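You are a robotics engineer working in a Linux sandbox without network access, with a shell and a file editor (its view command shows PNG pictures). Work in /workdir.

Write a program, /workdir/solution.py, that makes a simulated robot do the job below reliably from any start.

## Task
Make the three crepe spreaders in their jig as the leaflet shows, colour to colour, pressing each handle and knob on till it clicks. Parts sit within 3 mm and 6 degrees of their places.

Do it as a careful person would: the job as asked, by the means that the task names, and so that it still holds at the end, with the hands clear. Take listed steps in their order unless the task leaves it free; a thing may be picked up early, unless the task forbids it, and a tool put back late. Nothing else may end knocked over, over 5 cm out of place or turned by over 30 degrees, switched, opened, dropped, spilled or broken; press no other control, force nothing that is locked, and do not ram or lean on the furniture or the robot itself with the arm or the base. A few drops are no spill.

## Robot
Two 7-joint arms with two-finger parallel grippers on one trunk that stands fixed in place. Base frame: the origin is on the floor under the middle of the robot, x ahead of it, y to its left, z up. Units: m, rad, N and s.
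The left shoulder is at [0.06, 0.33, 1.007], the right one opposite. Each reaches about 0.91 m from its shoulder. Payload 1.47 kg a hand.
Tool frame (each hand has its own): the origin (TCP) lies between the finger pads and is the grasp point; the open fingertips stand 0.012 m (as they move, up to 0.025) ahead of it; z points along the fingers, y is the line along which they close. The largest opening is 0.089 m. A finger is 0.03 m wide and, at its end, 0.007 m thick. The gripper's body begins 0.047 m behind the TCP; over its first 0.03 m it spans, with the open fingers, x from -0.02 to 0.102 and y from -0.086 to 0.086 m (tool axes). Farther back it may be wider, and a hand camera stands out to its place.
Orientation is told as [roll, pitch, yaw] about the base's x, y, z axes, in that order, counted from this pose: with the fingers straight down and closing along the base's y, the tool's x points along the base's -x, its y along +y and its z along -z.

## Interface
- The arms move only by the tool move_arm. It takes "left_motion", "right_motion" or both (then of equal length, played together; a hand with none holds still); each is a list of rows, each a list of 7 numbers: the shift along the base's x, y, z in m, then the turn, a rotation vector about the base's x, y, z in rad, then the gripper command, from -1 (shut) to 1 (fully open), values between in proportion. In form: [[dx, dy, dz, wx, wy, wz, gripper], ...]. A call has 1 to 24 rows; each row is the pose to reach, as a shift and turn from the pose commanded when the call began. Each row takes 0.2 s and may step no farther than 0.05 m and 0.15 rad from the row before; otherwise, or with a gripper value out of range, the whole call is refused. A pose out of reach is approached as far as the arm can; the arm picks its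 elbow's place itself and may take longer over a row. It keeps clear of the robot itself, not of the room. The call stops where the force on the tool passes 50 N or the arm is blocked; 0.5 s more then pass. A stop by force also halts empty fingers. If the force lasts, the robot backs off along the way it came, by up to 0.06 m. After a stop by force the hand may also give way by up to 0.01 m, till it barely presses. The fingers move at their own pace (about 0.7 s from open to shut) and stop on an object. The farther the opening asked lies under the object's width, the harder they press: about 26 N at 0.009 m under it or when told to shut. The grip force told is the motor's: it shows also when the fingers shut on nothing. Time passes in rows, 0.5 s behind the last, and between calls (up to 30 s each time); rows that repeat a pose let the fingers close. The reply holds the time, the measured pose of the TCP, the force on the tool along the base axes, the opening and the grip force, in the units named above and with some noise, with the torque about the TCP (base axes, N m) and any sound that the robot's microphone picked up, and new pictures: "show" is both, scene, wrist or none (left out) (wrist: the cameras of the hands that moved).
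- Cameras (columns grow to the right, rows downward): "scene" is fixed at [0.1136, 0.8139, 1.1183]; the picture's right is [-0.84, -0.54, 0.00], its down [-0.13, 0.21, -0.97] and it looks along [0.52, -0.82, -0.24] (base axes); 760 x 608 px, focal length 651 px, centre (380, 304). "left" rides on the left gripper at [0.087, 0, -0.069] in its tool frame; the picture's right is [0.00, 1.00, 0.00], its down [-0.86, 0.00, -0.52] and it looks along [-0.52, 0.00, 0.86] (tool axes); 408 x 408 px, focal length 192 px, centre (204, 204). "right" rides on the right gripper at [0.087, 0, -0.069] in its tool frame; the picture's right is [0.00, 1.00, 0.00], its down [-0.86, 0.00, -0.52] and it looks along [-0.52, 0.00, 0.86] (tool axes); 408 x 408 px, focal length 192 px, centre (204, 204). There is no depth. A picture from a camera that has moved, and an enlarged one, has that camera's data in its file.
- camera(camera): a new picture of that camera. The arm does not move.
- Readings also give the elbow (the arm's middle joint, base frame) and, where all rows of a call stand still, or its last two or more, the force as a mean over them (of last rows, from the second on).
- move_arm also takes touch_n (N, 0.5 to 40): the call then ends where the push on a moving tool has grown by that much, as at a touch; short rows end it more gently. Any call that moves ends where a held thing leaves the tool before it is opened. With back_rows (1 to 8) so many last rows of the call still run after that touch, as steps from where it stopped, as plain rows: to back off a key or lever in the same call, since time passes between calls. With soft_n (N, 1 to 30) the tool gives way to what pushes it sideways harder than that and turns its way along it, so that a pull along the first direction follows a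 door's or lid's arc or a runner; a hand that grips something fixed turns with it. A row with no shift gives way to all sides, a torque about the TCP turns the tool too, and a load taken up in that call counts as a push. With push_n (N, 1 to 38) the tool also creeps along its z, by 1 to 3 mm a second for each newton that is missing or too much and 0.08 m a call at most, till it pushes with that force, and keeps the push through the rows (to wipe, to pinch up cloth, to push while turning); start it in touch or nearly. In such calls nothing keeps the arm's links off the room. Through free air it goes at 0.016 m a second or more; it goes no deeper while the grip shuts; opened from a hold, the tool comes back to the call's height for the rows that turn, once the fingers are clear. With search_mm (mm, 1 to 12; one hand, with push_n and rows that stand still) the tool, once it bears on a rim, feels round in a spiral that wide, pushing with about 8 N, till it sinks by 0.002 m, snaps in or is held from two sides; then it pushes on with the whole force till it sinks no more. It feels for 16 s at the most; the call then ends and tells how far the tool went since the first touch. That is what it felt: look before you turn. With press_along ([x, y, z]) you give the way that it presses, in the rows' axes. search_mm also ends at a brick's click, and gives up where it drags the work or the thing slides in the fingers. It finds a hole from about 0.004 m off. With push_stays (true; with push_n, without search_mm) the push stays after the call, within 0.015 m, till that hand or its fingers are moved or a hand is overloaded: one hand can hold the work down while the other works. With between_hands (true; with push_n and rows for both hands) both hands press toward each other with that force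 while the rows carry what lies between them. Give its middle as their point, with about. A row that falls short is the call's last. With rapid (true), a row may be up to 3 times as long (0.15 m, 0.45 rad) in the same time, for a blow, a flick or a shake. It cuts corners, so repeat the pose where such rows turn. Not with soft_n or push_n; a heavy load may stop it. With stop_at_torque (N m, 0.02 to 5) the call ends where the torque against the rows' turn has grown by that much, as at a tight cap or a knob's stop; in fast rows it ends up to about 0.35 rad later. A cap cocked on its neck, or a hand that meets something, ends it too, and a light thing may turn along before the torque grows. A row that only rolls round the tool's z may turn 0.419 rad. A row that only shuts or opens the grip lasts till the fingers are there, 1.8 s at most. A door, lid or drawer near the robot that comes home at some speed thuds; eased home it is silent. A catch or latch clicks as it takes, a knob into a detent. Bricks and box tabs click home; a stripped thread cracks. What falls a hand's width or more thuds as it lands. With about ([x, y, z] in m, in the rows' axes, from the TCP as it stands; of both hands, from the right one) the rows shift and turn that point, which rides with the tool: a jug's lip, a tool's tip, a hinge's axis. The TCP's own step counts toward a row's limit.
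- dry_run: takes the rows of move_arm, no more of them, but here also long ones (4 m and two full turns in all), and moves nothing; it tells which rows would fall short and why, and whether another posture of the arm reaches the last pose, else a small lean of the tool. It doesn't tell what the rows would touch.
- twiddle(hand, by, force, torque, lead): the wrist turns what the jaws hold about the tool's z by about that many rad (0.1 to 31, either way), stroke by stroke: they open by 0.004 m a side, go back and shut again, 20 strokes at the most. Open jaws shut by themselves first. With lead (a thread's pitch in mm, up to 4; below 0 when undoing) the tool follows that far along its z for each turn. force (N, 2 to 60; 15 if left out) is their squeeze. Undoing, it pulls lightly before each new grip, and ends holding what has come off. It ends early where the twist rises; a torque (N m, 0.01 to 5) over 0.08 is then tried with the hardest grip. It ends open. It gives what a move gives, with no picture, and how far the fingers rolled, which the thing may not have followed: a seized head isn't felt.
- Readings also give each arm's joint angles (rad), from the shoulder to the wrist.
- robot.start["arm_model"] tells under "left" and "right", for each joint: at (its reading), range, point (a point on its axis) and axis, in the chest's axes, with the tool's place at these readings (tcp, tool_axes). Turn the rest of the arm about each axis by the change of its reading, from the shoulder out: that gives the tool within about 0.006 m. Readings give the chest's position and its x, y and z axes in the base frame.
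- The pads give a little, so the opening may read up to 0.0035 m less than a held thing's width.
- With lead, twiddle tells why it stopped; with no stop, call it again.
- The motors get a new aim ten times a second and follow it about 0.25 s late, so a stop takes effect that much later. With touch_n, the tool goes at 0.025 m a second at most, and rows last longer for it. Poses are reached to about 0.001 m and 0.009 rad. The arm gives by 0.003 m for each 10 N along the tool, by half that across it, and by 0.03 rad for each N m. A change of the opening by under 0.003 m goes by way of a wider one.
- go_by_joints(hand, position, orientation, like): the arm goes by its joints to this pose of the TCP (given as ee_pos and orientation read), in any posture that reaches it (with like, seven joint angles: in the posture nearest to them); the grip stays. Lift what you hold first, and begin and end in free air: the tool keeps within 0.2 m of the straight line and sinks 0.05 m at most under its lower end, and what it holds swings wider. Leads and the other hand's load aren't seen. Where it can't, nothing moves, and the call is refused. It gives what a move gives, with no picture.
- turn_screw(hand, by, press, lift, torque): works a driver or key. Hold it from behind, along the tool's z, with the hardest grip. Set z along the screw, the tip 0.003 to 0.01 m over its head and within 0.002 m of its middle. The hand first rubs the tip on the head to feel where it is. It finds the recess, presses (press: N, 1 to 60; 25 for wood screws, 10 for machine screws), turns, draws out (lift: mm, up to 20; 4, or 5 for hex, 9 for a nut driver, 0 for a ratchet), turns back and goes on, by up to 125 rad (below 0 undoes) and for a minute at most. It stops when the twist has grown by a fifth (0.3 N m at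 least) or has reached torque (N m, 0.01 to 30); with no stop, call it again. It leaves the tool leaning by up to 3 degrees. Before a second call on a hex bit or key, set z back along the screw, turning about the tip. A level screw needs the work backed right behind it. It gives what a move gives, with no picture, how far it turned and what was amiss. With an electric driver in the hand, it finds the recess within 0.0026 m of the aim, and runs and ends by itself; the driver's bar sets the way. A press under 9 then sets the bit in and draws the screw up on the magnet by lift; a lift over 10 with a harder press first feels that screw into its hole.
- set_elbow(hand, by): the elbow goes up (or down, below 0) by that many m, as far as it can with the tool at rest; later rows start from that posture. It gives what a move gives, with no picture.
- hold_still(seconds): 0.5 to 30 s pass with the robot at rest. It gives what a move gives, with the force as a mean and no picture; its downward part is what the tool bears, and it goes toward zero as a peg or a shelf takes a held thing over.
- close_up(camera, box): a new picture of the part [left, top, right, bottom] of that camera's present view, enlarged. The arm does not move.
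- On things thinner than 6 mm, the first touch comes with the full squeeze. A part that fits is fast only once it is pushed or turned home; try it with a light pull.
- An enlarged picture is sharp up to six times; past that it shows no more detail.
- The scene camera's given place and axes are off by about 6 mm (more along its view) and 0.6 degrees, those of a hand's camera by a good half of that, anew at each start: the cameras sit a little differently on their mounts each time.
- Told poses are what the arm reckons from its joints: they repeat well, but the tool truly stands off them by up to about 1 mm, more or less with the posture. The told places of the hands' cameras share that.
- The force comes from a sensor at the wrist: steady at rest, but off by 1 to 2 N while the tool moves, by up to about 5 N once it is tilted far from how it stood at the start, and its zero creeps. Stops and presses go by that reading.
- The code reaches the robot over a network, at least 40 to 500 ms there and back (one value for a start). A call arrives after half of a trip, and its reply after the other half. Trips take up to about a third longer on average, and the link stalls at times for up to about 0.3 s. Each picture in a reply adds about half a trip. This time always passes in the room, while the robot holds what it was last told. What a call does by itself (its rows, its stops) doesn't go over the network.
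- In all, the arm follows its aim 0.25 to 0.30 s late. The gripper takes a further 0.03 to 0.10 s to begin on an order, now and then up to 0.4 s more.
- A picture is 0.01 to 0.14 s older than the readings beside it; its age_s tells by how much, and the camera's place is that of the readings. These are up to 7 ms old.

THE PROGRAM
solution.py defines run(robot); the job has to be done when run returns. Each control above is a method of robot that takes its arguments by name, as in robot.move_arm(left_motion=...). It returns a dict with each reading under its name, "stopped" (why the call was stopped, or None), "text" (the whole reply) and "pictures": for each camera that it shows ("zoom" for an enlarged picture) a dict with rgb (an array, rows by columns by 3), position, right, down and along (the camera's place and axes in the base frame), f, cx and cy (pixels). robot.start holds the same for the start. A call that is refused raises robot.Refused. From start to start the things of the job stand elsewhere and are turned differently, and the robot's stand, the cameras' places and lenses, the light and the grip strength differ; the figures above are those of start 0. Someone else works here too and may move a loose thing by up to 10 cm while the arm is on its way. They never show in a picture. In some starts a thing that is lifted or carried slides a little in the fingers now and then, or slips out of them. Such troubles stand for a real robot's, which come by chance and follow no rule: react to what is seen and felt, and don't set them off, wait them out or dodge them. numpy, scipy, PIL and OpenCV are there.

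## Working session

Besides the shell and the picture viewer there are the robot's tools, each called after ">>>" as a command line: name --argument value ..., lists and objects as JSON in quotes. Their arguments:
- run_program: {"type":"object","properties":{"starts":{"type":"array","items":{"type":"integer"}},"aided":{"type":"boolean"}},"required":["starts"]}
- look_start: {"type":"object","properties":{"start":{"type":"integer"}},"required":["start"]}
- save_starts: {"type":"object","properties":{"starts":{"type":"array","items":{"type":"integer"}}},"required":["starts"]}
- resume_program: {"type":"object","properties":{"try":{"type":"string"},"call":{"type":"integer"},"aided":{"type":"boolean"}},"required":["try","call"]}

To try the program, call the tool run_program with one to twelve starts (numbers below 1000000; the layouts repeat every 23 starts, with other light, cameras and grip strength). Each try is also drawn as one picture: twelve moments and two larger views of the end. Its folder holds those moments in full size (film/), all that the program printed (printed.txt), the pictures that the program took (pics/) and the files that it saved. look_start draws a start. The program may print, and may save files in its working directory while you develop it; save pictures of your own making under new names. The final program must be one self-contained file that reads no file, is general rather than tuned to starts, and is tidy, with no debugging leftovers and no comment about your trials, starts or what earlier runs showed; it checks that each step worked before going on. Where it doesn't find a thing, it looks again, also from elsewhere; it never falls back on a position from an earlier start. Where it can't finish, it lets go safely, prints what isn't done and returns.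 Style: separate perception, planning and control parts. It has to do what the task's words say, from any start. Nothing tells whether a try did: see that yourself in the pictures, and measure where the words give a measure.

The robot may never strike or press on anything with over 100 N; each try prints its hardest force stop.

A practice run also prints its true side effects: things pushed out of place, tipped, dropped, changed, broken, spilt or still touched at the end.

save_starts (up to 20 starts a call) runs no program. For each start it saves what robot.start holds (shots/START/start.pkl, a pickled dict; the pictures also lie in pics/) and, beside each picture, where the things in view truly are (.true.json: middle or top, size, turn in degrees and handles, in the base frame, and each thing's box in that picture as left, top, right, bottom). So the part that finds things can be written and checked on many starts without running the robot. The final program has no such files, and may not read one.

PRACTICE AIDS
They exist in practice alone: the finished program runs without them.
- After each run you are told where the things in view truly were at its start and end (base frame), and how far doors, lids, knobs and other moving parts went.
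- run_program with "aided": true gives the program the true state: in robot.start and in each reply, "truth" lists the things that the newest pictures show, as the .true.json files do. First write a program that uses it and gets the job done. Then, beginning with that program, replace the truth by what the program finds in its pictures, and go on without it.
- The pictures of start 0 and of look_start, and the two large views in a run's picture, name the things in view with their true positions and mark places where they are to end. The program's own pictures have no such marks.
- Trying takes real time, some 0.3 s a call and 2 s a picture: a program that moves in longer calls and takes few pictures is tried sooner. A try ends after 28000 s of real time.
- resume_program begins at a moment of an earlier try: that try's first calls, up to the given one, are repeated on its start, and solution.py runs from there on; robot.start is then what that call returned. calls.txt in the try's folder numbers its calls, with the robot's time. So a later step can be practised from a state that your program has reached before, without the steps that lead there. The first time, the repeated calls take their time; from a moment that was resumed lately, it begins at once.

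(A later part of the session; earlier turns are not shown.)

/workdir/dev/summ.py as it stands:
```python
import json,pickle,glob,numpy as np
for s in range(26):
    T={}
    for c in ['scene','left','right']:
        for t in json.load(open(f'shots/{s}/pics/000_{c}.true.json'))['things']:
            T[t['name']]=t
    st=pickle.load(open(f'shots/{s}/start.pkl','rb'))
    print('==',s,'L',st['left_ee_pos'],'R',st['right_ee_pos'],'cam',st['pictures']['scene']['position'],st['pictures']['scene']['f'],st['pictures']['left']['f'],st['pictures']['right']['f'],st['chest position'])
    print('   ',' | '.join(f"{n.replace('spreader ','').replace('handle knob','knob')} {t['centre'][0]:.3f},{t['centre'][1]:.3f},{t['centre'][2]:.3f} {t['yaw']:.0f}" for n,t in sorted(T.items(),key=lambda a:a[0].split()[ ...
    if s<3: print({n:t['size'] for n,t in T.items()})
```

```bash
cd /workdir; cat solution.py | tail -120; cat runs/006_start0/printed.txt | cut -c1-420; cat dev/p1.py; python3 dev/summ.py | head -80
```

```text
import numpy as np, cv2, pickle
from scipy.spatial.transform import Rotation as Rot
R0=np.diag([-1.,1.,-1.])
def rot_of(rpy): return Rot.from_euler('xyz',rpy).as_matrix()@R0
def rpy_of(R): return Rot.from_matrix(R@R0).as_euler('xyz')
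class Arm:
    def __init__(s,robot,side):
        s.r=robot;s.side=side;s.last=robot.start;s.g=1.0
        s.p=np.array(robot.start[side+'_ee_pos']);s.R=rot_of(robot.start[side+'_orientation'])
    def meas(s): return np.array(s.last[s.side+'_ee_pos']),rot_of(s.last[s.side+'_orientation'])
    def go(s,p=None,R=None,g=None,step=0.04,rstep=0.13,hold=0,**kw):
        p=s.p if p is None else np.array(p,float); R=s.R if R is None else R
        if g is not None: s.g=g
        d=p-s.p;w=Rot.from_matrix(R@s.R.T).as_rotvec()
        n=max(1,int(np.ceil(max(np.linalg.norm(d)/step,np.linalg.norm(w)/rstep))))
        k=0
        while k<n:
            m=min(24-hold,n-k)
            rows=[[*(d*i/n),*(w*i/n),s.g] for i in range(1,m+1)]
            if k+m==n: rows+=[rows[-1]]*hold
            s.last=s.r.move_arm(**{s.side+'_motion':[[float(x) for x in r] for r in rows]},**kw)
            s.p=s.p+d*m/n;s.R=Rot.from_rotvec(w*m/n).as_matrix()@s.R
            k+=m
            if s.last['stopped']:
                print('STOP',s.last['stopped']); s.p,s.R=s.meas(); break
        return s.last
def tool_rot(az,tilt,roll=0.0):
    """camera on far side; az = heading of lean; tilt from straight down"""
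    R=np.array([[1.,0,0],[0,-1,0],[0,0,-1]])
    return Rot.from_euler('z',az).as_matrix()@Rot.from_euler('x',roll).as_matrix()@Rot.from_euler('y',-tilt).as_matrix()@R
class Kin:
    def __init__(s,start,side):
        m=start['arm_model'][side]
        C=np.array(start['chest axes']).T;c=np.array(start['chest position'])
        s.at=np.array(m['at']);s.range=np.array(m['range'])
        s.pt=np.array(m['point'])@C.T+c;s.ax=np.array(m['axis'])@C.T
        s.ax/=np.linalg.norm(s.ax,axis=1)[:,None]
        s.tcp=C@np.array(m['tcp'])+c;s.R=C@np.array(m['tool_axes']).T
    def fk(s,q):
        R=np.eye(3);t=np.zeros(3);P=[];A=[]
        for i in range(7):
            P.append(R@s.pt[i]+t);A.append(R@s.ax[i])
            Ri=cv2.Rodrigues(s.ax[i]*(q[i]-s.at[i]))[0]
            t=R@(s.pt[i]-Ri@s.pt[i])+t;R=R@Ri
        return R@s.tcp+t,R@s.R,np.array(P),np.array(A)
    def ik(s,p,R,q,it=100):
        q=np.array(q,float)
        for _ in range(it):
            x,Rx,P,A=s.fk(q)
            e=np.r_[p-x,0.3*cv2.Rodrigues(R@Rx.T)[0].ravel()]
            if np.linalg.norm(e)<3e-4: return q
            J=np.vstack([np.cross(A,x-P).T,0.3*A.T])
            dq=J.T@np.linalg.solve(J@J.T+1e-4*np.eye(6),e)
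            q=np.clip(q+dq*min(1,0.3/np.abs(dq).max()),s.range[:,0],s.range[:,1])
        return None
np.set_printoptions(precision=4,suppress=True,linewidth=200)
PICS={}
def proj(c,P):
    d=np.asarray(P,float)-c['position']
    z=d@c['along'];return np.stack([c['cx']+c['f']*(d@c['right'])/z,c['cy']+c['f']*(d@c['down'])/z],-1)
class Dev:
    def __init__(s,robot):
        s.r=robot;s.L=Arm(robot,'left');s.R=Arm(robot,'right');s.k={a:Kin(robot.start,a) for a in('left','right')} if 'arm_model' in robot.start else None
        s.full={c:robot.start['pictures'][c] for c in robot.start.get('pictures',{})}
    def cam(s,name,c):
        r=s.r.camera(camera=c);PICS[name]=r['pictures'][c];s.full[c]=PICS[name];return r
    def zoom(s,name,c,P,half):
        u,v=proj(s.full[c],P);H,W=s.full[c]['rgb'].shape[:2];hw=half*W/H
        u=np.clip(u,hw,W-hw);v=np.clip(v,half,H-half)
        r=s.r.close_up(camera=c,box=[int(u-hw),int(v-half),int(u-hw)+int(2*hw),int(v-half)+int(2*half)]);PICS[name]=r['pictures']['zoom'];return r
    def joints(s,a,p,R):
        q=s.k[a.side].ik(np.array(p),R,[0,0,0,1.5,0,1.0,0])
        a.last=s.r.go_by_joints(hand=a.side,position=[float(x) for x in p],orientation=[float(x) for x in rpy_of(R)],like=[float(x) for x in q])
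        a.p,a.R=a.meas();print('joints',q,a.last[a.side+'_joint angles'],a.last['time'])
    def say(s,a,tag):
        r=a.last;sd=a.side;p,R=a.meas()
        extra=[l for l in r['text'].split('\n') if not l.startswith(('left_','right_','chest','time','left joints','right joints'))]
        print(f"[{tag}] t={r['time']} p={p} dp={(p-a.p)*1000} dR={Rot.from_matrix(R@a.R.T).as_rotvec()} F={r[sd+'_ft_force']} T={r[sd+'_wrist_torque']} w={r[sd+'_width']} g={r[sd+'_grasp_force']} q={r[sd+'_joint angles']} stop={r['stopped']} {extra}")
    def save(s):
        pickle.dump(PICS,open('pics.pkl','wb'))
def gw(w): return float(np.clip(w/0.0888*2-1,-1,1))
JIG={'red':(0.6394,0.011),'green':(0.6394,-0.074),'blue':(0.6394,-0.159)}
def run(robot):
    d=Dev(robot);L=d.L;R=d.R
    try:
        L.go([0.4,0.25,1.1]);R.go([0.35,-0.45,1.1])
        d.joints(L,[0.45,0.2,1.0],tool_rot(0,0.5));d.joints(R,[0.42,-0.4,1.05],tool_rot(0,0.6))
        for col,(x,y,az,t) in {'green':(.4461,.1065,1.1406,.5),'blue':(.6655,.1731,.8968,.5),'red':(.7686,.2309,-1.4471,.5)}.items():
            L.go(L.p+[0,0,.08])
            L.go([x-0.02*(col=='red'),y,0.85],tool_rot(az,t),g=gw(0.04));d.say(L,'over')
            L.go([x,y,0.80],touch_n=6);d.say(L,'over2')
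            L.go([x,y,0.773],touch_n=6);d.say(L,'down')
            L.go(g=-1,hold=1);d.say(L,'shut')
            L.go([x-0.02*(col=='red'),y,0.82]);d.say(L,'up');d.cam('in_'+col,'left')
            L.go([*JIG[col],0.82],tool_rot(0,t));d.say(L,'at jig')
            L.go([*JIG[col],0.804]);d.cam('pre_'+col,'left')
            L.go([*JIG[col],0.780],touch_n=8,step=.004);d.say(L,'placed')
            L.go(g=gw(0.04),hold=1);d.say(L,'open');L.go(L.p+[0,0,.04]);d.cam('post_'+col,'left')
        L.go([0.45,0.35,1.0],tool_rot(0,0.6))
        d.cam('sc','scene')
        for col,(x,y,Lh) in {'red':(0.616,-0.428,.142),'green':(.631,-.329,.162),'blue':(.624,-.378,.182)}.items():
            az=-0.14;t=1.3;T=tool_rot(az,t);f=np.array([np.cos(az),np.sin(az),0])
            G=np.array([x,y,0.835])-0.006*T[:,2]
            R.go(G-0.07*f+[0,0,0.03],T,g=gw(.04));R.go(G-0.05*f);d.say(R,'pre');d.cam('hpre_'+col,'right')
            R.go(G,step=.01);R.go(g=-1,hold=1);d.say(R,'shut');d.cam('hg_'+col,'right')
            R.go(G+[0,0,.05],step=.01);d.say(R,'lift');d.cam('hl_'+col,'right');d.zoom('hlz_'+col,'right',[x,y,.81],34);d.zoom('hls_'+col,'scene',[x,y,.83],50)
            R.go(R.p-0.1*f)
            T=tool_rot(0.3,t);G=np.array([*JIG[col],0.835+0.022+0.006])-0.006*T[:,2]
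            R.go(G+[-.1,0,.02],T);R.go(G+[0,0,.02]);R.go(G,hold=1);d.say(R,'over');d.cam('ho_'+col,'right');d.zoom('hoz_'+col,'right',[*JIG[col],.775],34);d.zoom('hos_'+col,'scene',[*JIG[col],.79],50)
            for k in range(14):
                R.go(R.p-[0,0,.002],hold=2);d.say(R,'press')
                if 'click' in R.last['text'] or R.last['right_ft_force'][2]>32: break
            R.go(g=gw(.04),hold=1);d.say(R,'open');R.go(R.p-0.06*np.array([np.cos(.3),np.sin(.3),0]));d.cam('hd_'+col,'right');d.zoom('hds_'+col,'scene',[*JIG[col],.85],70)
            R.go([0.48,-0.2,0.88])
    finally: d.save()
joints [ 0.1139 -0.551   0.2609  2.6208 -0.0697  0.5877  0.4185] [0.098, -0.553, 0.276, 2.62, -0.056, 0.59, 0.405] 7.7
joints [-0.0833 -0.847  -0.1508  2.7154  0.0147  0.679  -0.226 ] [-0.077, -0.848, -0.157, 2.714, 0.012, 0.681, -0.225] 11.7
[over] t=15.6 p=[0.4462 0.1064 0.8495] dp=[ 0.1 -0.1 -0.5] dR=[-0.0047 -0.0007  0.0026] F=[1.9, -0.2, 0.8] T=[-0.01, 0.26, 0.13] w=0.0399 g=0.0 q=[-0.227, 0.375, 1.028, 2.147, -0.86, 1.185, 2.443] stop=None []
[over2] t=18.2 p=[0.4457 0.1066 0.7993] dp=[-0.4  0.1 -0.7] dR=[-0.0047 -0.0007  0.0026] F=[1.9, 0.0, 0.7] T=[-0.02, 0.26, 0.13] w=0.0399 g=0.0 q=[-0.138, 0.492, 0.923, 2.159, -0.979, 1.138, 2.55] stop=None []
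[down] t=20.0 p=[0.4459 0.1065 0.7724] dp=[-0.2  0.  -0.6] dR=[-0.0047 -0.0007  0.0016] F=[2.0, -0.2, 0.5] T=[0.0, 0.26, 0.14] w=0.0399 g=0.0 q=[-0.11, 0.567, 0.887, 2.152, -1.054, 1.126, 2.609] stop=None []
[shut] t=21.4 p=[0.446  0.1065 0.773 ] dp=[-0.1  0.   0. ] dR=[-0.0047 -0.0007  0.0016] F=[1.8, -0.1, 0.7] T=[-0.02, 0.24, 0.11] w=0.0221 g=25.8 q=[-0.11, 0.565, 0.887, 2.152, -1.052, 1.126, 2.606] stop=None []
[up] t=22.5 p=[0.4457 0.1066 0.8198] dp=[-0.4  0.1 -0.2] dR=[-0.0009  0.0004 -0.001 ] F=[1.6, 0.1, 0.2] T=[-0.04, 0.22, 0.1] w=0.0221 g=26.1 q=[-0.164, 0.443, 0.958, 2.154, -0.93, 1.159, 2.503] stop=None []
[at jig] t=25.1 p=[ 0.6396 -0.0746  0.8194] dp=[ 0.2 -0.6 -0.6] dR=[-0.0044  0.001   0.0022] F=[0.3, 0.8, -1.6] T=[-0.15, -0.06, -0.07] w=0.0221 g=25.6 q=[0.063, 0.984, 0.894, 1.466, -1.384, 0.941, 1.433] stop=None []
STOP stopped in row 7 (left hand): the force on the tool changed by as much as was asked; the commanded pose now lies on the row's line, as far along as the tool got
[placed] t=28.6 p=[ 0.6404 -0.0743  0.7876] dp=[0. 0. 0.] dR=[0. 0. 0.] F=[1.5, 1.2, -0.4] T=[-0.16, -0.12, -0.07] w=0.0221 g=25.5 q=[0.089, 1.026, 0.841, 1.459, -1.426, 0.895, 1.471] stop=stopped in row 7 (left hand): the force on the tool changed by as much as was asked; the commanded pose now lies on the row's line, as far along as the tool got ["stopped in row 7 (left hand): the force on the tool changed by as mu
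[open] t=29.9 p=[ 0.6389 -0.074   0.7875] dp=[-1.5  0.3 -0.1] dR=[0. 0. 0.] F=[0.9, 1.0, -1.1] T=[-0.16, 0.03, -0.08] w=0.0396 g=0.1 q=[0.087, 1.023, 0.843, 1.466, -1.426, 0.894, 1.475] stop=None []
[over] t=34.2 p=[0.6639 0.1729 0.8493] dp=[-1.6 -0.2 -0.7] dR=[-0.0059 -0.0009 -0.0016] F=[1.8, 0.1, 0.1] T=[-0.03, 0.23, 0.08] w=0.0396 g=0.0 q=[-0.225, 0.731, 0.808, 1.646, -1.147, 1.14, 1.932] stop=None []
[over2] t=37.0 p=[0.664  0.1725 0.7994] dp=[-1.5 -0.6 -0.6] dR=[-0.004  -0.0002 -0.0046] F=[1.8, 0.1, 0.2] T=[-0.03, 0.22, 0.09] w=0.0396 g=0.0 q=[-0.182, 0.805, 0.74, 1.653, -1.211, 1.079, 1.998] stop=None []
[down] t=38.7 p=[0.6646 0.1732 0.7735] dp=[-0.9  0.1  0.5] dR=[-0.004  -0.0002 -0.0026] F=[1.8, 0.1, 0.4] T=[-0.03, 0.24, 0.08] w=0.0396 g=0.0 q=[-0.176, 0.86, 0.728, 1.642, -1.262, 1.063, 2.035] stop=None []
[shut] t=40.0 p=[0.6646 0.1733 0.7724] dp=[-0.9  0.2 -0.6] dR=[-0.004  -0.0002 -0.0026] F=[1.6, 0.5, 0.3] T=[-0.09, 0.24, 0.07] w=0.0221 g=26.2 q=[-0.175, 0.862, 0.726, 1.642, -1.264, 1.061, 2.037] stop=None []
[up] t=41.0 p=[0.6642 0.1736 0.8193] dp=[-1.3  0.5 -0.7] dR=[-0.0048  0.0004 -0.0026] F=[1.8, 0.2, -0.5] T=[-0.01, 0.24, 0.09] w=0.0221 g=25.9 q=[-0.199, 0.773, 0.764, 1.653, -1.183, 1.101, 1.97] stop=None []
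[at jig] t=43.8 p=[ 0.6381 -0.1586  0.8192] dp=[-1.3  0.4 -0.8] dR=[-0.0035  0.006   0.0017] F=[0.8, 1.1, -1.7] T=[-0.18, 0.02, -0.1] w=0.0221 g=25.9 q=[0.342, 1.136, 0.838, 1.103, -1.321, 1.047, 1.36] stop=None []
[placed] t=46.8 p=[ 0.6392 -0.1592  0.7841] dp=[-0.2 -0.2  4.1] dR=[-0.0017 -0.004   0.0036] F=[0.1, 2.2, 4.6] T=[-0.11, -0.14, -0.09] w=0.0221 g=26.7 q=[0.349, 1.201, 0.829, 1.089, -1.384, 1.014, 1.398] stop=None []
[open] t=48.5 p=[ 0.6392 -0.1592  0.784 ] dp=[-0.2 -0.2  4. ] dR=[-0.0017 -0.004   0.0036] F=[0.9, 1.0, -1.2] T=[-0.17, 0.03, -0.09] w=0.0396 g=0.0 q=[0.349, 1.199, 0.827, 1.091, -1.384, 1.012, 1.398] stop=None []
[over] t=54.8 p=[0.7477 0.23   0.8507] dp=[-0.9 -0.9  0.7] dR=[0.005  0.0006 0.0015] F=[-0.7, 0.9, -1.2] T=[-0.23, -0.11, 0.05] w=0.0396 g=0.1 q=[-0.634, 1.354, 1.367, 1.14, -0.857, 1.218, -1.07] stop=None []
[over2] t=58.4 p=[0.7675 0.2312 0.8002] dp=[-1.1  0.3  0.2] dR=[0.005  0.0006 0.0035] F=[-1.0, 0.8, -1.1] T=[-0.2, -0.14, 0.07] w=0.0396 g=0.0 q=[-0.538, 1.454, 1.333, 0.983, -0.89, 1.204, -1.14] stop=None []
[down] t=60.2 p=[0.7677 0.2311 0.7727] dp=[-0.9  0.2 -0.3] dR=[0.005  0.0006 0.0015] F=[-0.8, 1.1, -1.2] T=[-0.24, -0.12, 0.07] w=0.0396 g=0.0 q=[-0.531, 1.489, 1.307, 0.979, -0.895, 1.166, -1.157] stop=None []
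[shut] t=61.5 p=[0.7677 0.2312 0.7726] dp=[-0.9  0.3 -0.4] dR=[0.005  0.0006 0.0035] F=[-0.6, 0.7, -1.1] T=[-0.23, -0.08, 0.05] w=0.0221 g=25.5 q=[-0.531, 1.489, 1.307, 0.977, -0.895, 1.168, -1.159] stop=None []
[up] t=62.5 p=[0.7469 0.2305 0.8197] dp=[-1.7 -0.4 -0.3] dR=[ 0.0062 -0.001   0.0025] F=[-0.4, 0.9, -1.5] T=[-0.24, -0.14, 0.07] w=0.0 g=6.5 q=[-0.642, 1.414, 1.368, 1.157, -0.913, 1.185, -1.07] stop=None []
STOP stopped in row 2 (left hand): the held thing left the tool; the commanded pose is now the measured one
[at jig] t=63.5 p=[0.747  0.2308 0.8193] dp=[0. 0. 0.] dR=[0. 0. 0.] F=[0.0, 0.8, -1.3] T=[-0.22, -0.02, -0.02] w=0.0 g=21.0 q=[-0.642, 1.412, 1.363, 1.157, -0.906, 1.182, -1.068] stop=stopped in row 2 (left hand): the held thing left the tool; the commanded pose is now the measured one ['stopped in row 2 (left hand): the held thing left the tool; the commanded pose is now the measured one']
[placed] t=67.7 p=[0.6399 0.011  0.7806] dp=[0.5 0.  0.6] dR=[0. 0. 0.] F=[-0.9, 1.0, -0.3] T=[-0.21, -0.1, 0.05] w=0.0 g=20.9 q=[-0.49, 1.365, 1.269, 1.574, -1.094, 0.833, -0.553] stop=None []
[open] t=69.2 p=[0.6396 0.0109 0.7804] dp=[ 0.2 -0.1  0.4] dR=[0. 0. 0.] F=[-0.2, 1.1, -0.3] T=[-0.21, -0.09, 0.05] w=0.0399 g=0.0 q=[-0.49, 1.365, 1.269, 1.576, -1.094, 0.833, -0.553] stop=None []
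[pre] t=76.6 p=[ 0.5602 -0.4209  0.8362] dp=[-0.5644 -0.6839 -0.405 ] dR=[-0.0011  0.0001 -0.0034] F=[-0.4, 0.2, -0.2] T=[-0.06, 0.0, -0.06] w=0.0403 g=0.0 q=[0.302, 0.878, -0.524, 2.562, -0.021, -1.515, 0.405] stop=None []
[shut] t=80.1 p=[ 0.6099 -0.4276  0.8365] dp=[-0.3752 -0.4067 -0.105 ] dR=[-0.0011  0.0001 -0.0034] F=[-0.3, 0.4, 0.0] T=[-0.07, 0.0, -0.08] w=0.0125 g=25.9 q=[0.283, 0.887, -0.52, 2.412, -0.035, -1.379, 0.407] stop=None []
[lift] t=82.1 p=[ 0.6099 -0.427   0.8864] dp=[-0.3752  0.1933 -0.205 ] dR=[-0.0005  0.0001 -0.0015] F=[-0.2, 0.9, -0.3] T=[-0.09, -0.01, -0.15] w=0.0125 g=25.9 q=[0.337, 0.71, -0.595, 2.491, -0.098, -1.285, 0.389] stop=None []
[over] t=89.1 p=[0.6332 0.009  0.8644] dp=[-0.6769 -0.2915 -0.205 ] dR=[ 0.0012 -0.0038 -0.0034] F=[-0.8, 0.4, -0.1] T=[-0.09, 0.02, -0.11] w=0.0125 g=26.1 q=[0.871, 0.848, -0.209, 2.037, 0.443, -0.995, 0.03] stop=None []
[press] t=90.8 p=[0.6329 0.009  0.8624] dp=[-0.9769 -0.2915 -0.205 ] dR=[ 0.0012 -0.0038 -0.0034] F=[0.0, 0.1, -0.3] T=[-0.07, 0.02, -0.03] w=0.0125 g=26.4 q=[0.871, 0.853, -0.209, 2.035, 0.443, -0.998, 0.031] stop=None []
[press] t=92.1 p=[0.6332 0.009  0.8606] dp=[-0.6769 -0.2915 -0.005 ] dR=[ 0.0012 -0.0038 -0.0034] F=[-0.4, -0.1, 0.0] T=[-0.07, 0.06, -0.03] w=0.0125 g=26.0 q=[0.869, 0.859, -0.209, 2.033, 0.442, -1.0, 0.033] stop=None []
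[press] t=93.3 p=[0.6331 0.0089 0.8584] dp=[-0.7769 -0.3915 -0.205 ] dR=[ 0.0012 -0.0038 -0.0034] F=[-0.4, 0.3, 0.0] T=[-0.09, 0.06, -0.09] w=0.0125 g=25.6 q=[0.869, 0.866, -0.208, 2.03, 0.442, -1.004, 0.035] stop=None []
[press] t=94.6 p=[0.6331 0.009  0.8565] dp=[-0.7769 -0.2915 -0.105 ] dR=[ 0.0012 -0.0038 -0.0034] F=[-0.4, 0.0, 0.2] T=[-0.09, 0.08, -0.04] w=0.0125 g=26.0 q=[0.867, 0.871, -0.208, 2.026, 0.442, -1.005, 0.037] stop=None []
[press] t=95.9 p=[0.6332 0.0089 0.8545] dp=[-0.6769 -0.3915 -0.105 ] dR=[ 0.0006 -0.0019 -0.0034] F=[-0.4, 0.1, -0.4] T=[-0.06, -0.01, -0.05] w=0.0125 g=26.0 q=[0.881, 0.878, -0.225, 2.026, 0.44, -1.004, 0.052] stop=None []
[press] t=97.1 p=[0.6331 0.0091 0.8525] dp=[-0.7769 -0.1915 -0.105 ] dR=[ 0.0012 -0.0038 -0.0034] F=[-0.2, 0.1, -0.1] T=[-0.07, 0.04, -0.04] w=0.0125 g=26.0 q=[0.881, 0.885, -0.223, 2.023, 0.44, -1.007, 0.054] stop=None []
< truncated lines 154-199 >
...1 -0.6915  9.995 ] dR=[ 0.0047 -0.0153 -0.0044] F=[-4.3, -1.7, 16.4] T=[-0.14, 0.11, -0.03] w=0.0165 g=25.8 q=[0.583, 0.841, -0.344, 2.292, -0.014, -1.272, 0.264] stop=None []
[open] t=182.5 p=[ 0.6341 -0.1615  0.8467] dp=[ 0.2231 -0.7915 10.095 ] dR=[ 0.0058 -0.0171 -0.0025] F=[-1.1, -0.3, -0.1] T=[-0.05, -0.01, -0.03] w=0.0399 g=0.0 q=[0.583, 0.84, -0.342, 2.293, -0.014, -1.274, 0.262] stop=None []
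exec(open('load.py').read())
print(_M)
P=pickle.load(open('../runs/005_start0/pics.pkl','rb'))
LL,LR=Lens(),Lens();w=World()
V=[mkview(P['sl'],LL),mkview(P['sr'],LR)]
t=time.time();w.leaflet.pose=find_leaflet(V[:1]);print(w.leaflet.pose[:3,3],heading_of(w.leaflet.pose[:3,0]),time.time()-t)
t=time.time();f=find_upright(w.jig,V[1:],w);print('jig',fs(f),time.time()-t);w.jig.pose=f.pose
t=time.time();J=[mkview(P[f'jig{i}'],LR) for i in range(4)]
w.jig.pose=calibrate(LR,J+V[1:],w.jig,[]);print(LR.error,w.jig.pose[:3,3],heading_of(w.jig.pose[:3,0]),time.time()-t)
LL.error=np.load('mL.npy')
for th in w.parts:
    t=time.time();f=find_upright(th,V,w);print(th,fs(f),round(time.time()-t,2))
    if f: th.pose=f.pose
mont([draw(v,[(t.shape,t.pose) for t in w.parts+[w.jig] if t.pose is not None]) for v in V],2,'m1.png')
== 0 L [0.385, 0.0718, 1.0708] R [0.2288, -0.5707, 1.0309] cam [0.1136 0.8139 1.1183] 651.2 192.3 192.3 [-0.0001, 0.0002, 1.0071]
    long bar 0.665,0.173,0.750 -39 | medium bar 0.446,0.106,0.750 -25 | short bar 0.768,0.230,0.750 -173 | long handle 0.624,-0.378,0.841 -98 | medium handle 0.631,-0.329,0.831 -98 | short handle 0.616,-0.428,0.821 -98 | blue knob 0.448,-0.226,0.755 148 | green knob 0.658,-0.505,0.755 -175 | red knob 0.520,-0.382,0.755 130
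{'short spreader bar': [0.022, 0.12, 0.02], 'medium spreader bar': [0.022, 0.15, 0.02], 'long spreader bar': [0.022, 0.18, 0.02], 'short spreader handle': [0.013, 0.013, 0.142], 'red handle knob': [0.026, 0.026, 0.029], 'medium spreader handle': [0.015, 0.015, 0.162], 'green handle knob': [0.026, 0.026, 0.029], 'long spreader handle': [0.017, 0.017, 0.182], 'blue handle knob': [0.026, 0.026, 0.029]}
== 1 L [0.3754, 0.1113, 1.0719] R [0.5579, -0.3348, 0.9886] cam [0.0206 1.0771 1.2326] 835.2 192.3 192.3 [-0.0001, 0.0, 1.007]
    long bar 0.586,0.250,0.750 -29 | medium bar 0.461,0.087,0.750 136 | short bar 0.684,0.268,0.750 -163 | long handle 0.692,-0.382,0.841 -103 | medium handle 0.704,-0.334,0.831 -103 | short handle 0.681,-0.431,0.821 -103 | blue knob 0.725,-0.513,0.755 -143 | green knob 0.788,-0.358,0.755 28 | red knob 0.593,-0.431,0.755 -4 | handle stand 0.692,-0.382,0.751 -103
{'short spreader bar': [0.022, 0.12, 0.02], 'medium spreader bar': [0.022, 0.15, 0.02], 'long spreader bar': [0.022, 0.18, 0.02], 'short spreader handle': [0.013, 0.013, 0.142], 'red handle knob': [0.026, 0.026, 0.029], 'medium spreader handle': [0.015, 0.015, 0.162], 'green handle knob': [0.026, 0.026, 0.029], 'long spreader handle': [0.017, 0.017, 0.182], 'blue handle knob': [0.026, 0.026, 0.029], 'handle stand': [0.16, 0.06, 0.022]}
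== 2 L [0.4461, 0.1226, 1.0013] R [0.4395, -0.2407, 1.0133] cam [0.3393 1.3482 1.1299] 835.2 192.3 192.3 [-0.0, -0.0003, 1.0069]
    long bar 0.684,0.219,0.750 -48 | medium bar 0.529,0.136,0.750 152 | short bar 0.416,0.223,0.750 -158 | long handle 0.679,-0.283,0.841 -58 | medium handle 0.653,-0.241,0.831 -58 | short handle 0.706,-0.326,0.821 -58 | blue knob 0.393,-0.391,0.755 173 | green knob 0.863,-0.309,0.755 131 | red knob 0.524,-0.270,0.755 -98 | handle stand 0.679,-0.283,0.751 -58
{'short spreader bar': [0.022, 0.12, 0.02], 'medium spreader bar': [0.022, 0.15, 0.02], 'long spreader bar': [0.022, 0.18, 0.02], 'short spreader handle': [0.013, 0.013, 0.142], 'red handle knob': [0.026, 0.026, 0.029], 'medium spreader handle': [0.015, 0.015, 0.162], 'green handle knob': [0.026, 0.026, 0.029], 'long spreader handle': [0.017, 0.017, 0.182], 'blue handle knob': [0.026, 0.026, 0.029], 'handle stand': [0.16, 0.06, 0.022]}
== 3 L [0.4106, 0.2127, 1.039] R [0.4329, -0.1645, 1.0654] cam [0.0142 0.9296 1.1565] 625.8 192.3 192.3 [0.0, 0.0, 1.007]
    long bar 0.670,0.388,0.750 -17 | medium bar 0.403,0.127,0.750 20 | short bar 0.746,0.383,0.750 -9 | long handle 0.733,-0.227,0.841 -92 | medium handle 0.735,-0.177,0.831 -92 | short handle 0.731,-0.277,0.821 -92 | blue knob 0.612,-0.251,0.755 -139 | green knob 0.581,-0.143,0.755 -154 | red knob 0.435,-0.044,0.755 138 | handle stand 0.733,-0.227,0.751 -92
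== 4 L [0.4253, 0.1829, 1.0527] R [0.4389, -0.1463, 1.0008] cam [-0.0328  0.7809  1.0898] 687.9 192.3 192.3 [-0.0, 0.0, 1.007]
    long bar 0.548,0.212,0.750 94 | medium bar 0.630,0.395,0.750 -23 | short bar 0.741,0.338,0.750 9 | long handle 0.795,-0.220,0.841 -59 | medium handle 0.770,-0.177,0.831 -59 | short handle 0.821,-0.263,0.821 -59 | blue knob 0.481,0.076,0.755 53 | green knob 0.677,-0.338,0.755 101 | red knob 0.605,-0.151,0.755 -52 | handle stand 0.795,-0.220,0.751 -59
== 5 L [0.4019, 0.2289, 1.0738] R [0.4335, -0.1623, 1.0513] cam [0.1048 0.8262 1.2462] 668.5 192.3 192.3 [-0.0001, -0.0, 1.0069]
    long bar 0.672,0.415,0.750 -178 | medium bar 0.461,0.214,0.750 -13 | short bar 0.552,0.449,0.750 -44 | long handle 0.750,-0.147,0.841 -129 | medium handle 0.782,-0.108,0.831 -129 | short handle 0.719,-0.186,0.821 -129 | blue knob 0.482,-0.178,0.755 -2 | green knob 0.546,-0.160,0.755 -106 | red knob 0.716,-0.361,0.755 51 | handle stand 0.750,-0.147,0.751 -129
== 6 L [0.4843, 0.0884, 1.0194] R [0.3709, -0.2767, 1.0912] cam [0.3282 1.2296 1.1863] 835.2 192.3 192.3 [0.0001, -0.0, 1.0069]
    long bar 0.515,0.120,0.750 -41 | medium bar 0.587,0.305,0.750 36 | short bar 0.708,0.181,0.750 -109 | long handle 0.709,-0.378,0.841 -62 | medium handle 0.685,-0.333,0.831 -62 | short handle 0.732,-0.422,0.821 -62 | blue knob 0.797,-0.141,0.755 -40 | green knob 0.527,-0.490,0.755 77 | red knob 0.485,-0.434,0.755 112
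== 7 L [0.4099, 0.2141, 1.0357] R [0.4343, -0.1629, 1.0695] cam [-0.0433  0.7314  1.1481] 740.5 192.3 192.3 [0.0, -0.0001, 1.007]
    long bar 0.670,0.363,0.750 166 | medium bar 0.489,0.353,0.750 -13 | short bar 0.577,0.226,0.750 0 | long handle 0.809,-0.254,0.841 -111 | medium handle 0.827,-0.208,0.831 -111 | short handle 0.791,-0.301,0.821 -111 | blue knob 0.713,-0.410,0.755 -72 | green knob 0.483,-0.052,0.755 -38 | red knob 0.546,-0.159,0.755 169
== 8 L [0.4678, 0.1948, 0.9944] R [0.4449, -0.1263, 1.0575] cam [-0.0041  1.3214  1.2286] 835.2 192.3 192.3 [-0.0, 0.0, 1.007]
    long bar 0.386,0.225,0.750 -169 | medium bar 0.441,-0.008,0.750 155 | short bar 0.619,0.356,0.750 13 | long handle 0.658,-0.226,0.841 -95 | medium handle 0.663,-0.176,0.831 -95 | short handle 0.653,-0.276,0.821 -95 | blue knob 0.466,-0.152,0.755 37 | green knob 0.792,-0.021,0.755 -33 | red knob 0.493,-0.318,0.755 -173 | handle stand 0.658,-0.226,0.751 -95
== 9 L [0.3987, 0.2351, 1.0594] R [0.4395, -0.1464, 1.0605] cam [0.1848 1.2292 1.4811] 835.2 192.3 192.3 [0.0, 0.0001, 1.007]
    long bar 0.586,0.296,0.750 -99 | medium bar 0.425,0.076,0.750 -54 | short bar 0.734,0.350,0.750 5 | long handle 0.728,-0.218,0.841 -58 | medium handle 0.701,-0.175,0.831 -58 | short handle 0.755,-0.260,0.821 -58 | blue knob 0.799,0.062,0.755 -180 | green knob 0.489,-0.137,0.755 45 | red knob 0.494,-0.430,0.755 -7 | handle stand 0.728,-0.218,0.751 -58
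== 10 L [0.4089, 0.2154, 1.0678] R [0.4342, -0.1602, 1.0244] cam [0.1072 1.0213 1.0734] 614.2 192.3 192.3 [0.0, -0.0001, 1.007]
    long bar 0.402,0.273,0.750 11 | medium bar 0.446,-0.019,0.750 14 | short bar 0.673,0.396,0.750 169 | long handle 0.613,-0.200,0.841 -107 | medium handle 0.628,-0.152,0.831 -107 | short handle 0.599,-0.248,0.821 -107 | blue knob 0.468,-0.197,0.755 -83 | green knob 0.710,-0.370,0.755 11 | red knob 0.846,-0.206,0.755 177 | handle stand 0.613,-0.200,0.751 -107
== 11 L [0.4161, 0.2026, 1.0817] R [0.4082, -0.2181, 1.064] cam [0.4619 0.9341 1.2658] 807.0 192.3 192.3 [0.0001, -0.0002, 1.007]
    long bar 0.696,0.195,0.750 69 | medium bar 0.443,0.297,0.750 -16 | short bar 0.674,0.350,0.750 -170 | long handle 0.700,-0.265,0.841 -90 | medium handle 0.700,-0.215,0.831 -90 | short handle 0.700,-0.315,0.821 -90 | blue knob 0.813,-0.178,0.755 127 | green knob 0.629,-0.264,0.755 -100 | red knob 0.568,-0.213,0.755 97 | handle stand 0.700,-0.265,0.751 -90
== 12 L [0.462, 0.2067, 0.9897] R [0.3754, -0.1124, 1.073] cam [0.4257 1.0852 1.2638] 659.6 192.3 192.3 [-0.0001, 0.0001, 1.0069]
    long bar 0.447,0.196,0.750 23 | medium bar 0.571,0.366,0.750 -54 | short bar 0.722,0.363,0.750 -90 | long handle 0.631,-0.148,0.841 -73 | medium handle 0.616,-0.101,0.831 -73 | short handle 0.646,-0.196,0.821 -73 | blue knob 0.410,-0.123,0.755 143 | green knob 0.522,-0.097,0.755 92 | red knob 0.846,-0.059,0.755 14 | handle stand 0.631,-0.148,0.751 -73
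== 13 L [0.4271, 0.178, 1.0588] R [0.439, -0.1461, 0.9918] cam [0.0143 0.8796 1.1511] 654.9 192.3 192.3 [-0.0001, 0.0001, 1.007]
    long bar 0.668,0.354,0.750 10 | medium bar 0.361,0.316,0.750 -77 | short bar 0.404,0.195,0.750 138 | long handle 0.726,-0.162,0.841 -88 | medium handle 0.724,-0.112,0.831 -88 | short handle 0.728,-0.212,0.821 -88 | blue knob 0.516,-0.351,0.755 50 | green knob 0.611,-0.264,0.755 72 | red knob 0.424,-0.022,0.755 5 | handle stand 0.726,-0.162,0.751 -88
== 14 L [0.5026, 0.1825, 0.987] R [0.4407, -0.1395, 0.9919] cam [0.3466 0.983  1.2885] 656.7 192.3 192.3 [0.0001, 0.0, 1.0072]
    long bar 0.699,0.289,0.750 -165 | medium bar 0.530,0.228,0.750 88 | short bar 0.458,0.420,0.750 -141 | long handle 0.815,-0.212,0.841 -95 | medium handle 0.819,-0.162,0.831 -95 | short handle 0.810,-0.262,0.821 -95 | blue knob 0.739,-0.227,0.755 -177 | green knob 0.435,-0.406,0.755 -67 | red knob 0.441,-0.063,0.755 175
== 15 L [0.5434, 0.087, 1.0033] R [0.2439, -0.5588, 1.0408] cam [-0.062   0.7054  1.1988] 835.2 192.3 192.3 [-0.0001, -0.0, 1.0069]
    long bar 0.617,0.319,0.750 23 | medium bar 0.449,0.100,0.750 -32 | short bar 0.710,0.169,0.750 -166 | long handle 0.675,-0.391,0.841 -115 | medium handle 0.696,-0.346,0.831 -115 | short handle 0.654,-0.436,0.821 -115 | blue knob 0.781,-0.399,0.755 -93 | green knob 0.520,-0.335,0.755 -139 | red knob 0.680,-0.259,0.755 -63 | leaflet 0.887,0.160,0.873 -89
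== 16 L [0.4443, 0.1323, 1.0234] R [0.2543, -0.5503, 1.0174] cam [0.1948 1.2033 1.2105] 835.2 192.3 192.3 [0.0, -0.0001, 1.007]
    long bar 0.615,0.272,0.750 177 | medium bar 0.378,0.119,0.750 -83 | short bar 0.712,0.337,0.750 26 | long handle 0.683,-0.416,0.841 -100 | medium handle 0.692,-0.367,0.831 -100 | short handle 0.674,-0.466,0.821 -100 | blue knob 0.468,-0.385,0.755 155 | green knob 0.566,-0.282,0.755 0 | red knob 0.822,-0.248,0.755 123
== 17 L [0.3857, 0.2553, 1.0916] R [0.4864, -0.0869, 1.0588] cam [0.0338 0.9964 1.1063] 617.9 192.3 192.3 [-0.0001, -0.0, 1.0069]
    long bar 0.661,0.345,0.750 -67 | medium bar 0.566,0.517,0.750 -24 | short bar 0.699,0.520,0.750 166 | long handle 0.682,-0.125,0.841 -105 | medium handle 0.696,-0.076,0.831 -105 | short handle 0.669,-0.173,0.821 -105 | blue knob 0.818,-0.115,0.755 145 | green knob 0.439,-0.005,0.755 -44 | red knob 0.490,-0.167,0.755 26 | handle stand 0.682,-0.125,0.751 -105
== 18 L [0.4283, 0.1767, 1.0535] R [0.3813, -0.0893, 1.0855] cam [0.1765 0.8129 1.2609] 696.7 192.3 192.3 [-0.0, -0.0, 1.0068]
    long bar 0.491,0.369,0.750 -157 | medium bar 0.626,0.332,0.750 -169 | short bar 0.693,0.346,0.750 -172 | long handle 0.750,-0.288,0.841 -117 | medium handle 0.772,-0.243,0.831 -117 | short handle 0.728,-0.333,0.821 -117 | blue knob 0.429,0.078,0.755 9 | green knob 0.568,-0.305,0.755 -148 | red knob 0.625,-0.255,0.755 159
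== 19 L [0.3741, 0.1179, 1.0901] R [0.4011, -0.2305, 1.0885] cam [0.2551 0.8118 1.2158] 688.0 192.3 192.3 [0.0002, -0.0, 1.0071]
    long bar 0.661,0.211,0.750 96 | medium bar 0.490,0.302,0.750 21 | short bar 0.698,0.375,0.750 175 | long handle 0.732,-0.258,0.841 -119 | medium handle 0.757,-0.214,0.831 -119 | short handle 0.708,-0.302,0.821 -119 | blue knob 0.833,-0.078,0.755 140 | green knob 0.598,-0.429,0.755 -101 | red knob 0.589,-0.206,0.755 52
== 20 L [0.4564, 0.0756, 1.0462] R [0.2389, -0.5628, 1.09] cam [0.3249 0.8668 1.2999] 573.4 192.3 192.3 [0.0, -0.0001, 1.0071]
    long bar 0.370,0.013,0.750 104 | medium bar 0.408,0.162,0.750 158 | short bar 0.706,0.196,0.750 -142 | long handle 0.599,-0.381,0.841 -103 | medium handle 0.611,-0.332,0.831 -103 | short handle 0.588,-0.430,0.821 -103 | blue knob 0.911,-0.277,0.755 -30 | green knob 0.724,-0.352,0.755 61 | red knob 0.468,-0.147,0.755 70
== 21 L [0.4262, 0.1804, 1.0257] R [0.3646, -0.1435, 1.0896] cam [0.1078 1.2253 1.4082] 835.2 192.3 192.3 [0.0, 0.0, 1.0071]
    long bar 0.648,0.327,0.750 5 | medium bar 0.532,0.303,0.750 44 | short bar 0.578,0.501,0.750 -48 | long handle 0.738,-0.218,0.841 -99 | medium handle 0.746,-0.169,0.831 -99 | short handle 0.731,-0.268,0.821 -99 | blue knob 0.536,-0.345,0.755 -157 | green knob 0.407,-0.154,0.755 148 | red knob 0.657,-0.286,0.755 82
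== 22 L [0.425, 0.1831, 1.0356] R [0.3672, -0.1342, 1.0767] cam [0.0637 1.1864 1.3648] 835.2 192.3 192.3 [-0.0, 0.0, 1.0069]
    long bar 0.702,0.442,0.750 109 | medium bar 0.467,0.230,0.750 165 | short bar 0.622,0.257,0.750 50 | long handle 0.647,-0.240,0.841 -71 | medium handle 0.631,-0.193,0.831 -71 | short handle 0.664,-0.287,0.821 -71 | blue knob 0.613,-0.389,0.755 -10 | green knob 0.842,-0.173,0.755 -111 | red knob 0.439,-0.258,0.755 28 | handle stand 0.647,-0.240,0.751 -71
== 23 L [0.3855, 0.0673, 1.0748] R [0.5507, -0.3123, 1.0128] cam [0.4592 0.8903 1.1251] 781.3 192.3 192.3 [0.0002, -0.0001, 1.007]
    long bar 0.665,0.173,0.750 -39 | medium bar 0.446,0.106,0.750 -25 | short bar 0.768,0.230,0.750 -173 | long handle 0.624,-0.378,0.841 -98 | medium handle 0.631,-0.329,0.831 -98 | short handle 0.616,-0.428,0.821 -98 | blue knob 0.448,-0.226,0.755 148 | green knob 0.658,-0.505,0.755 -175 | red knob 0.520,-0.382,0.755 130 | handle stand 0.624,-0.378,0.751 -98
== 24 L [0.3865, 0.0621, 1.0833] R [0.2288, -0.5709, 0.9916] cam [0.0558 0.7496 1.2364] 694.2 192.3 192.3 [0.0001, 0.0, 1.007]
    long bar 0.586,0.250,0.750 -29 | medium bar 0.461,0.087,0.750 136 | short bar 0.684,0.269,0.750 -163 | long handle 0.693,-0.382,0.841 -103 | medium handle 0.704,-0.333,0.831 -103 | short handle 0.681,-0.431,0.821 -103 | blue knob 0.726,-0.513,0.755 -143 | green knob 0.788,-0.358,0.755 28 | red knob 0.593,-0.431,0.755 -4
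== 25 L [0.4487, 0.1115, 1.0203] R [0.2417, -0.5609, 1.0692] cam [0.4801 0.9994 1.1383] 627.3 192.3 192.3 [0.0, -0.0002, 1.0071]
    long bar 0.684,0.219,0.750 -48 | medium bar 0.529,0.136,0.750 152 | short bar 0.416,0.223,0.750 -158 | long handle 0.679,-0.283,0.841 -58 | medium handle 0.653,-0.241,0.831 -58 | short handle 0.706,-0.326,0.821 -58 | blue knob 0.393,-0.391,0.755 173 | green knob 0.863,-0.309,0.755 131 | red knob 0.524,-0.270,0.755 -98
```

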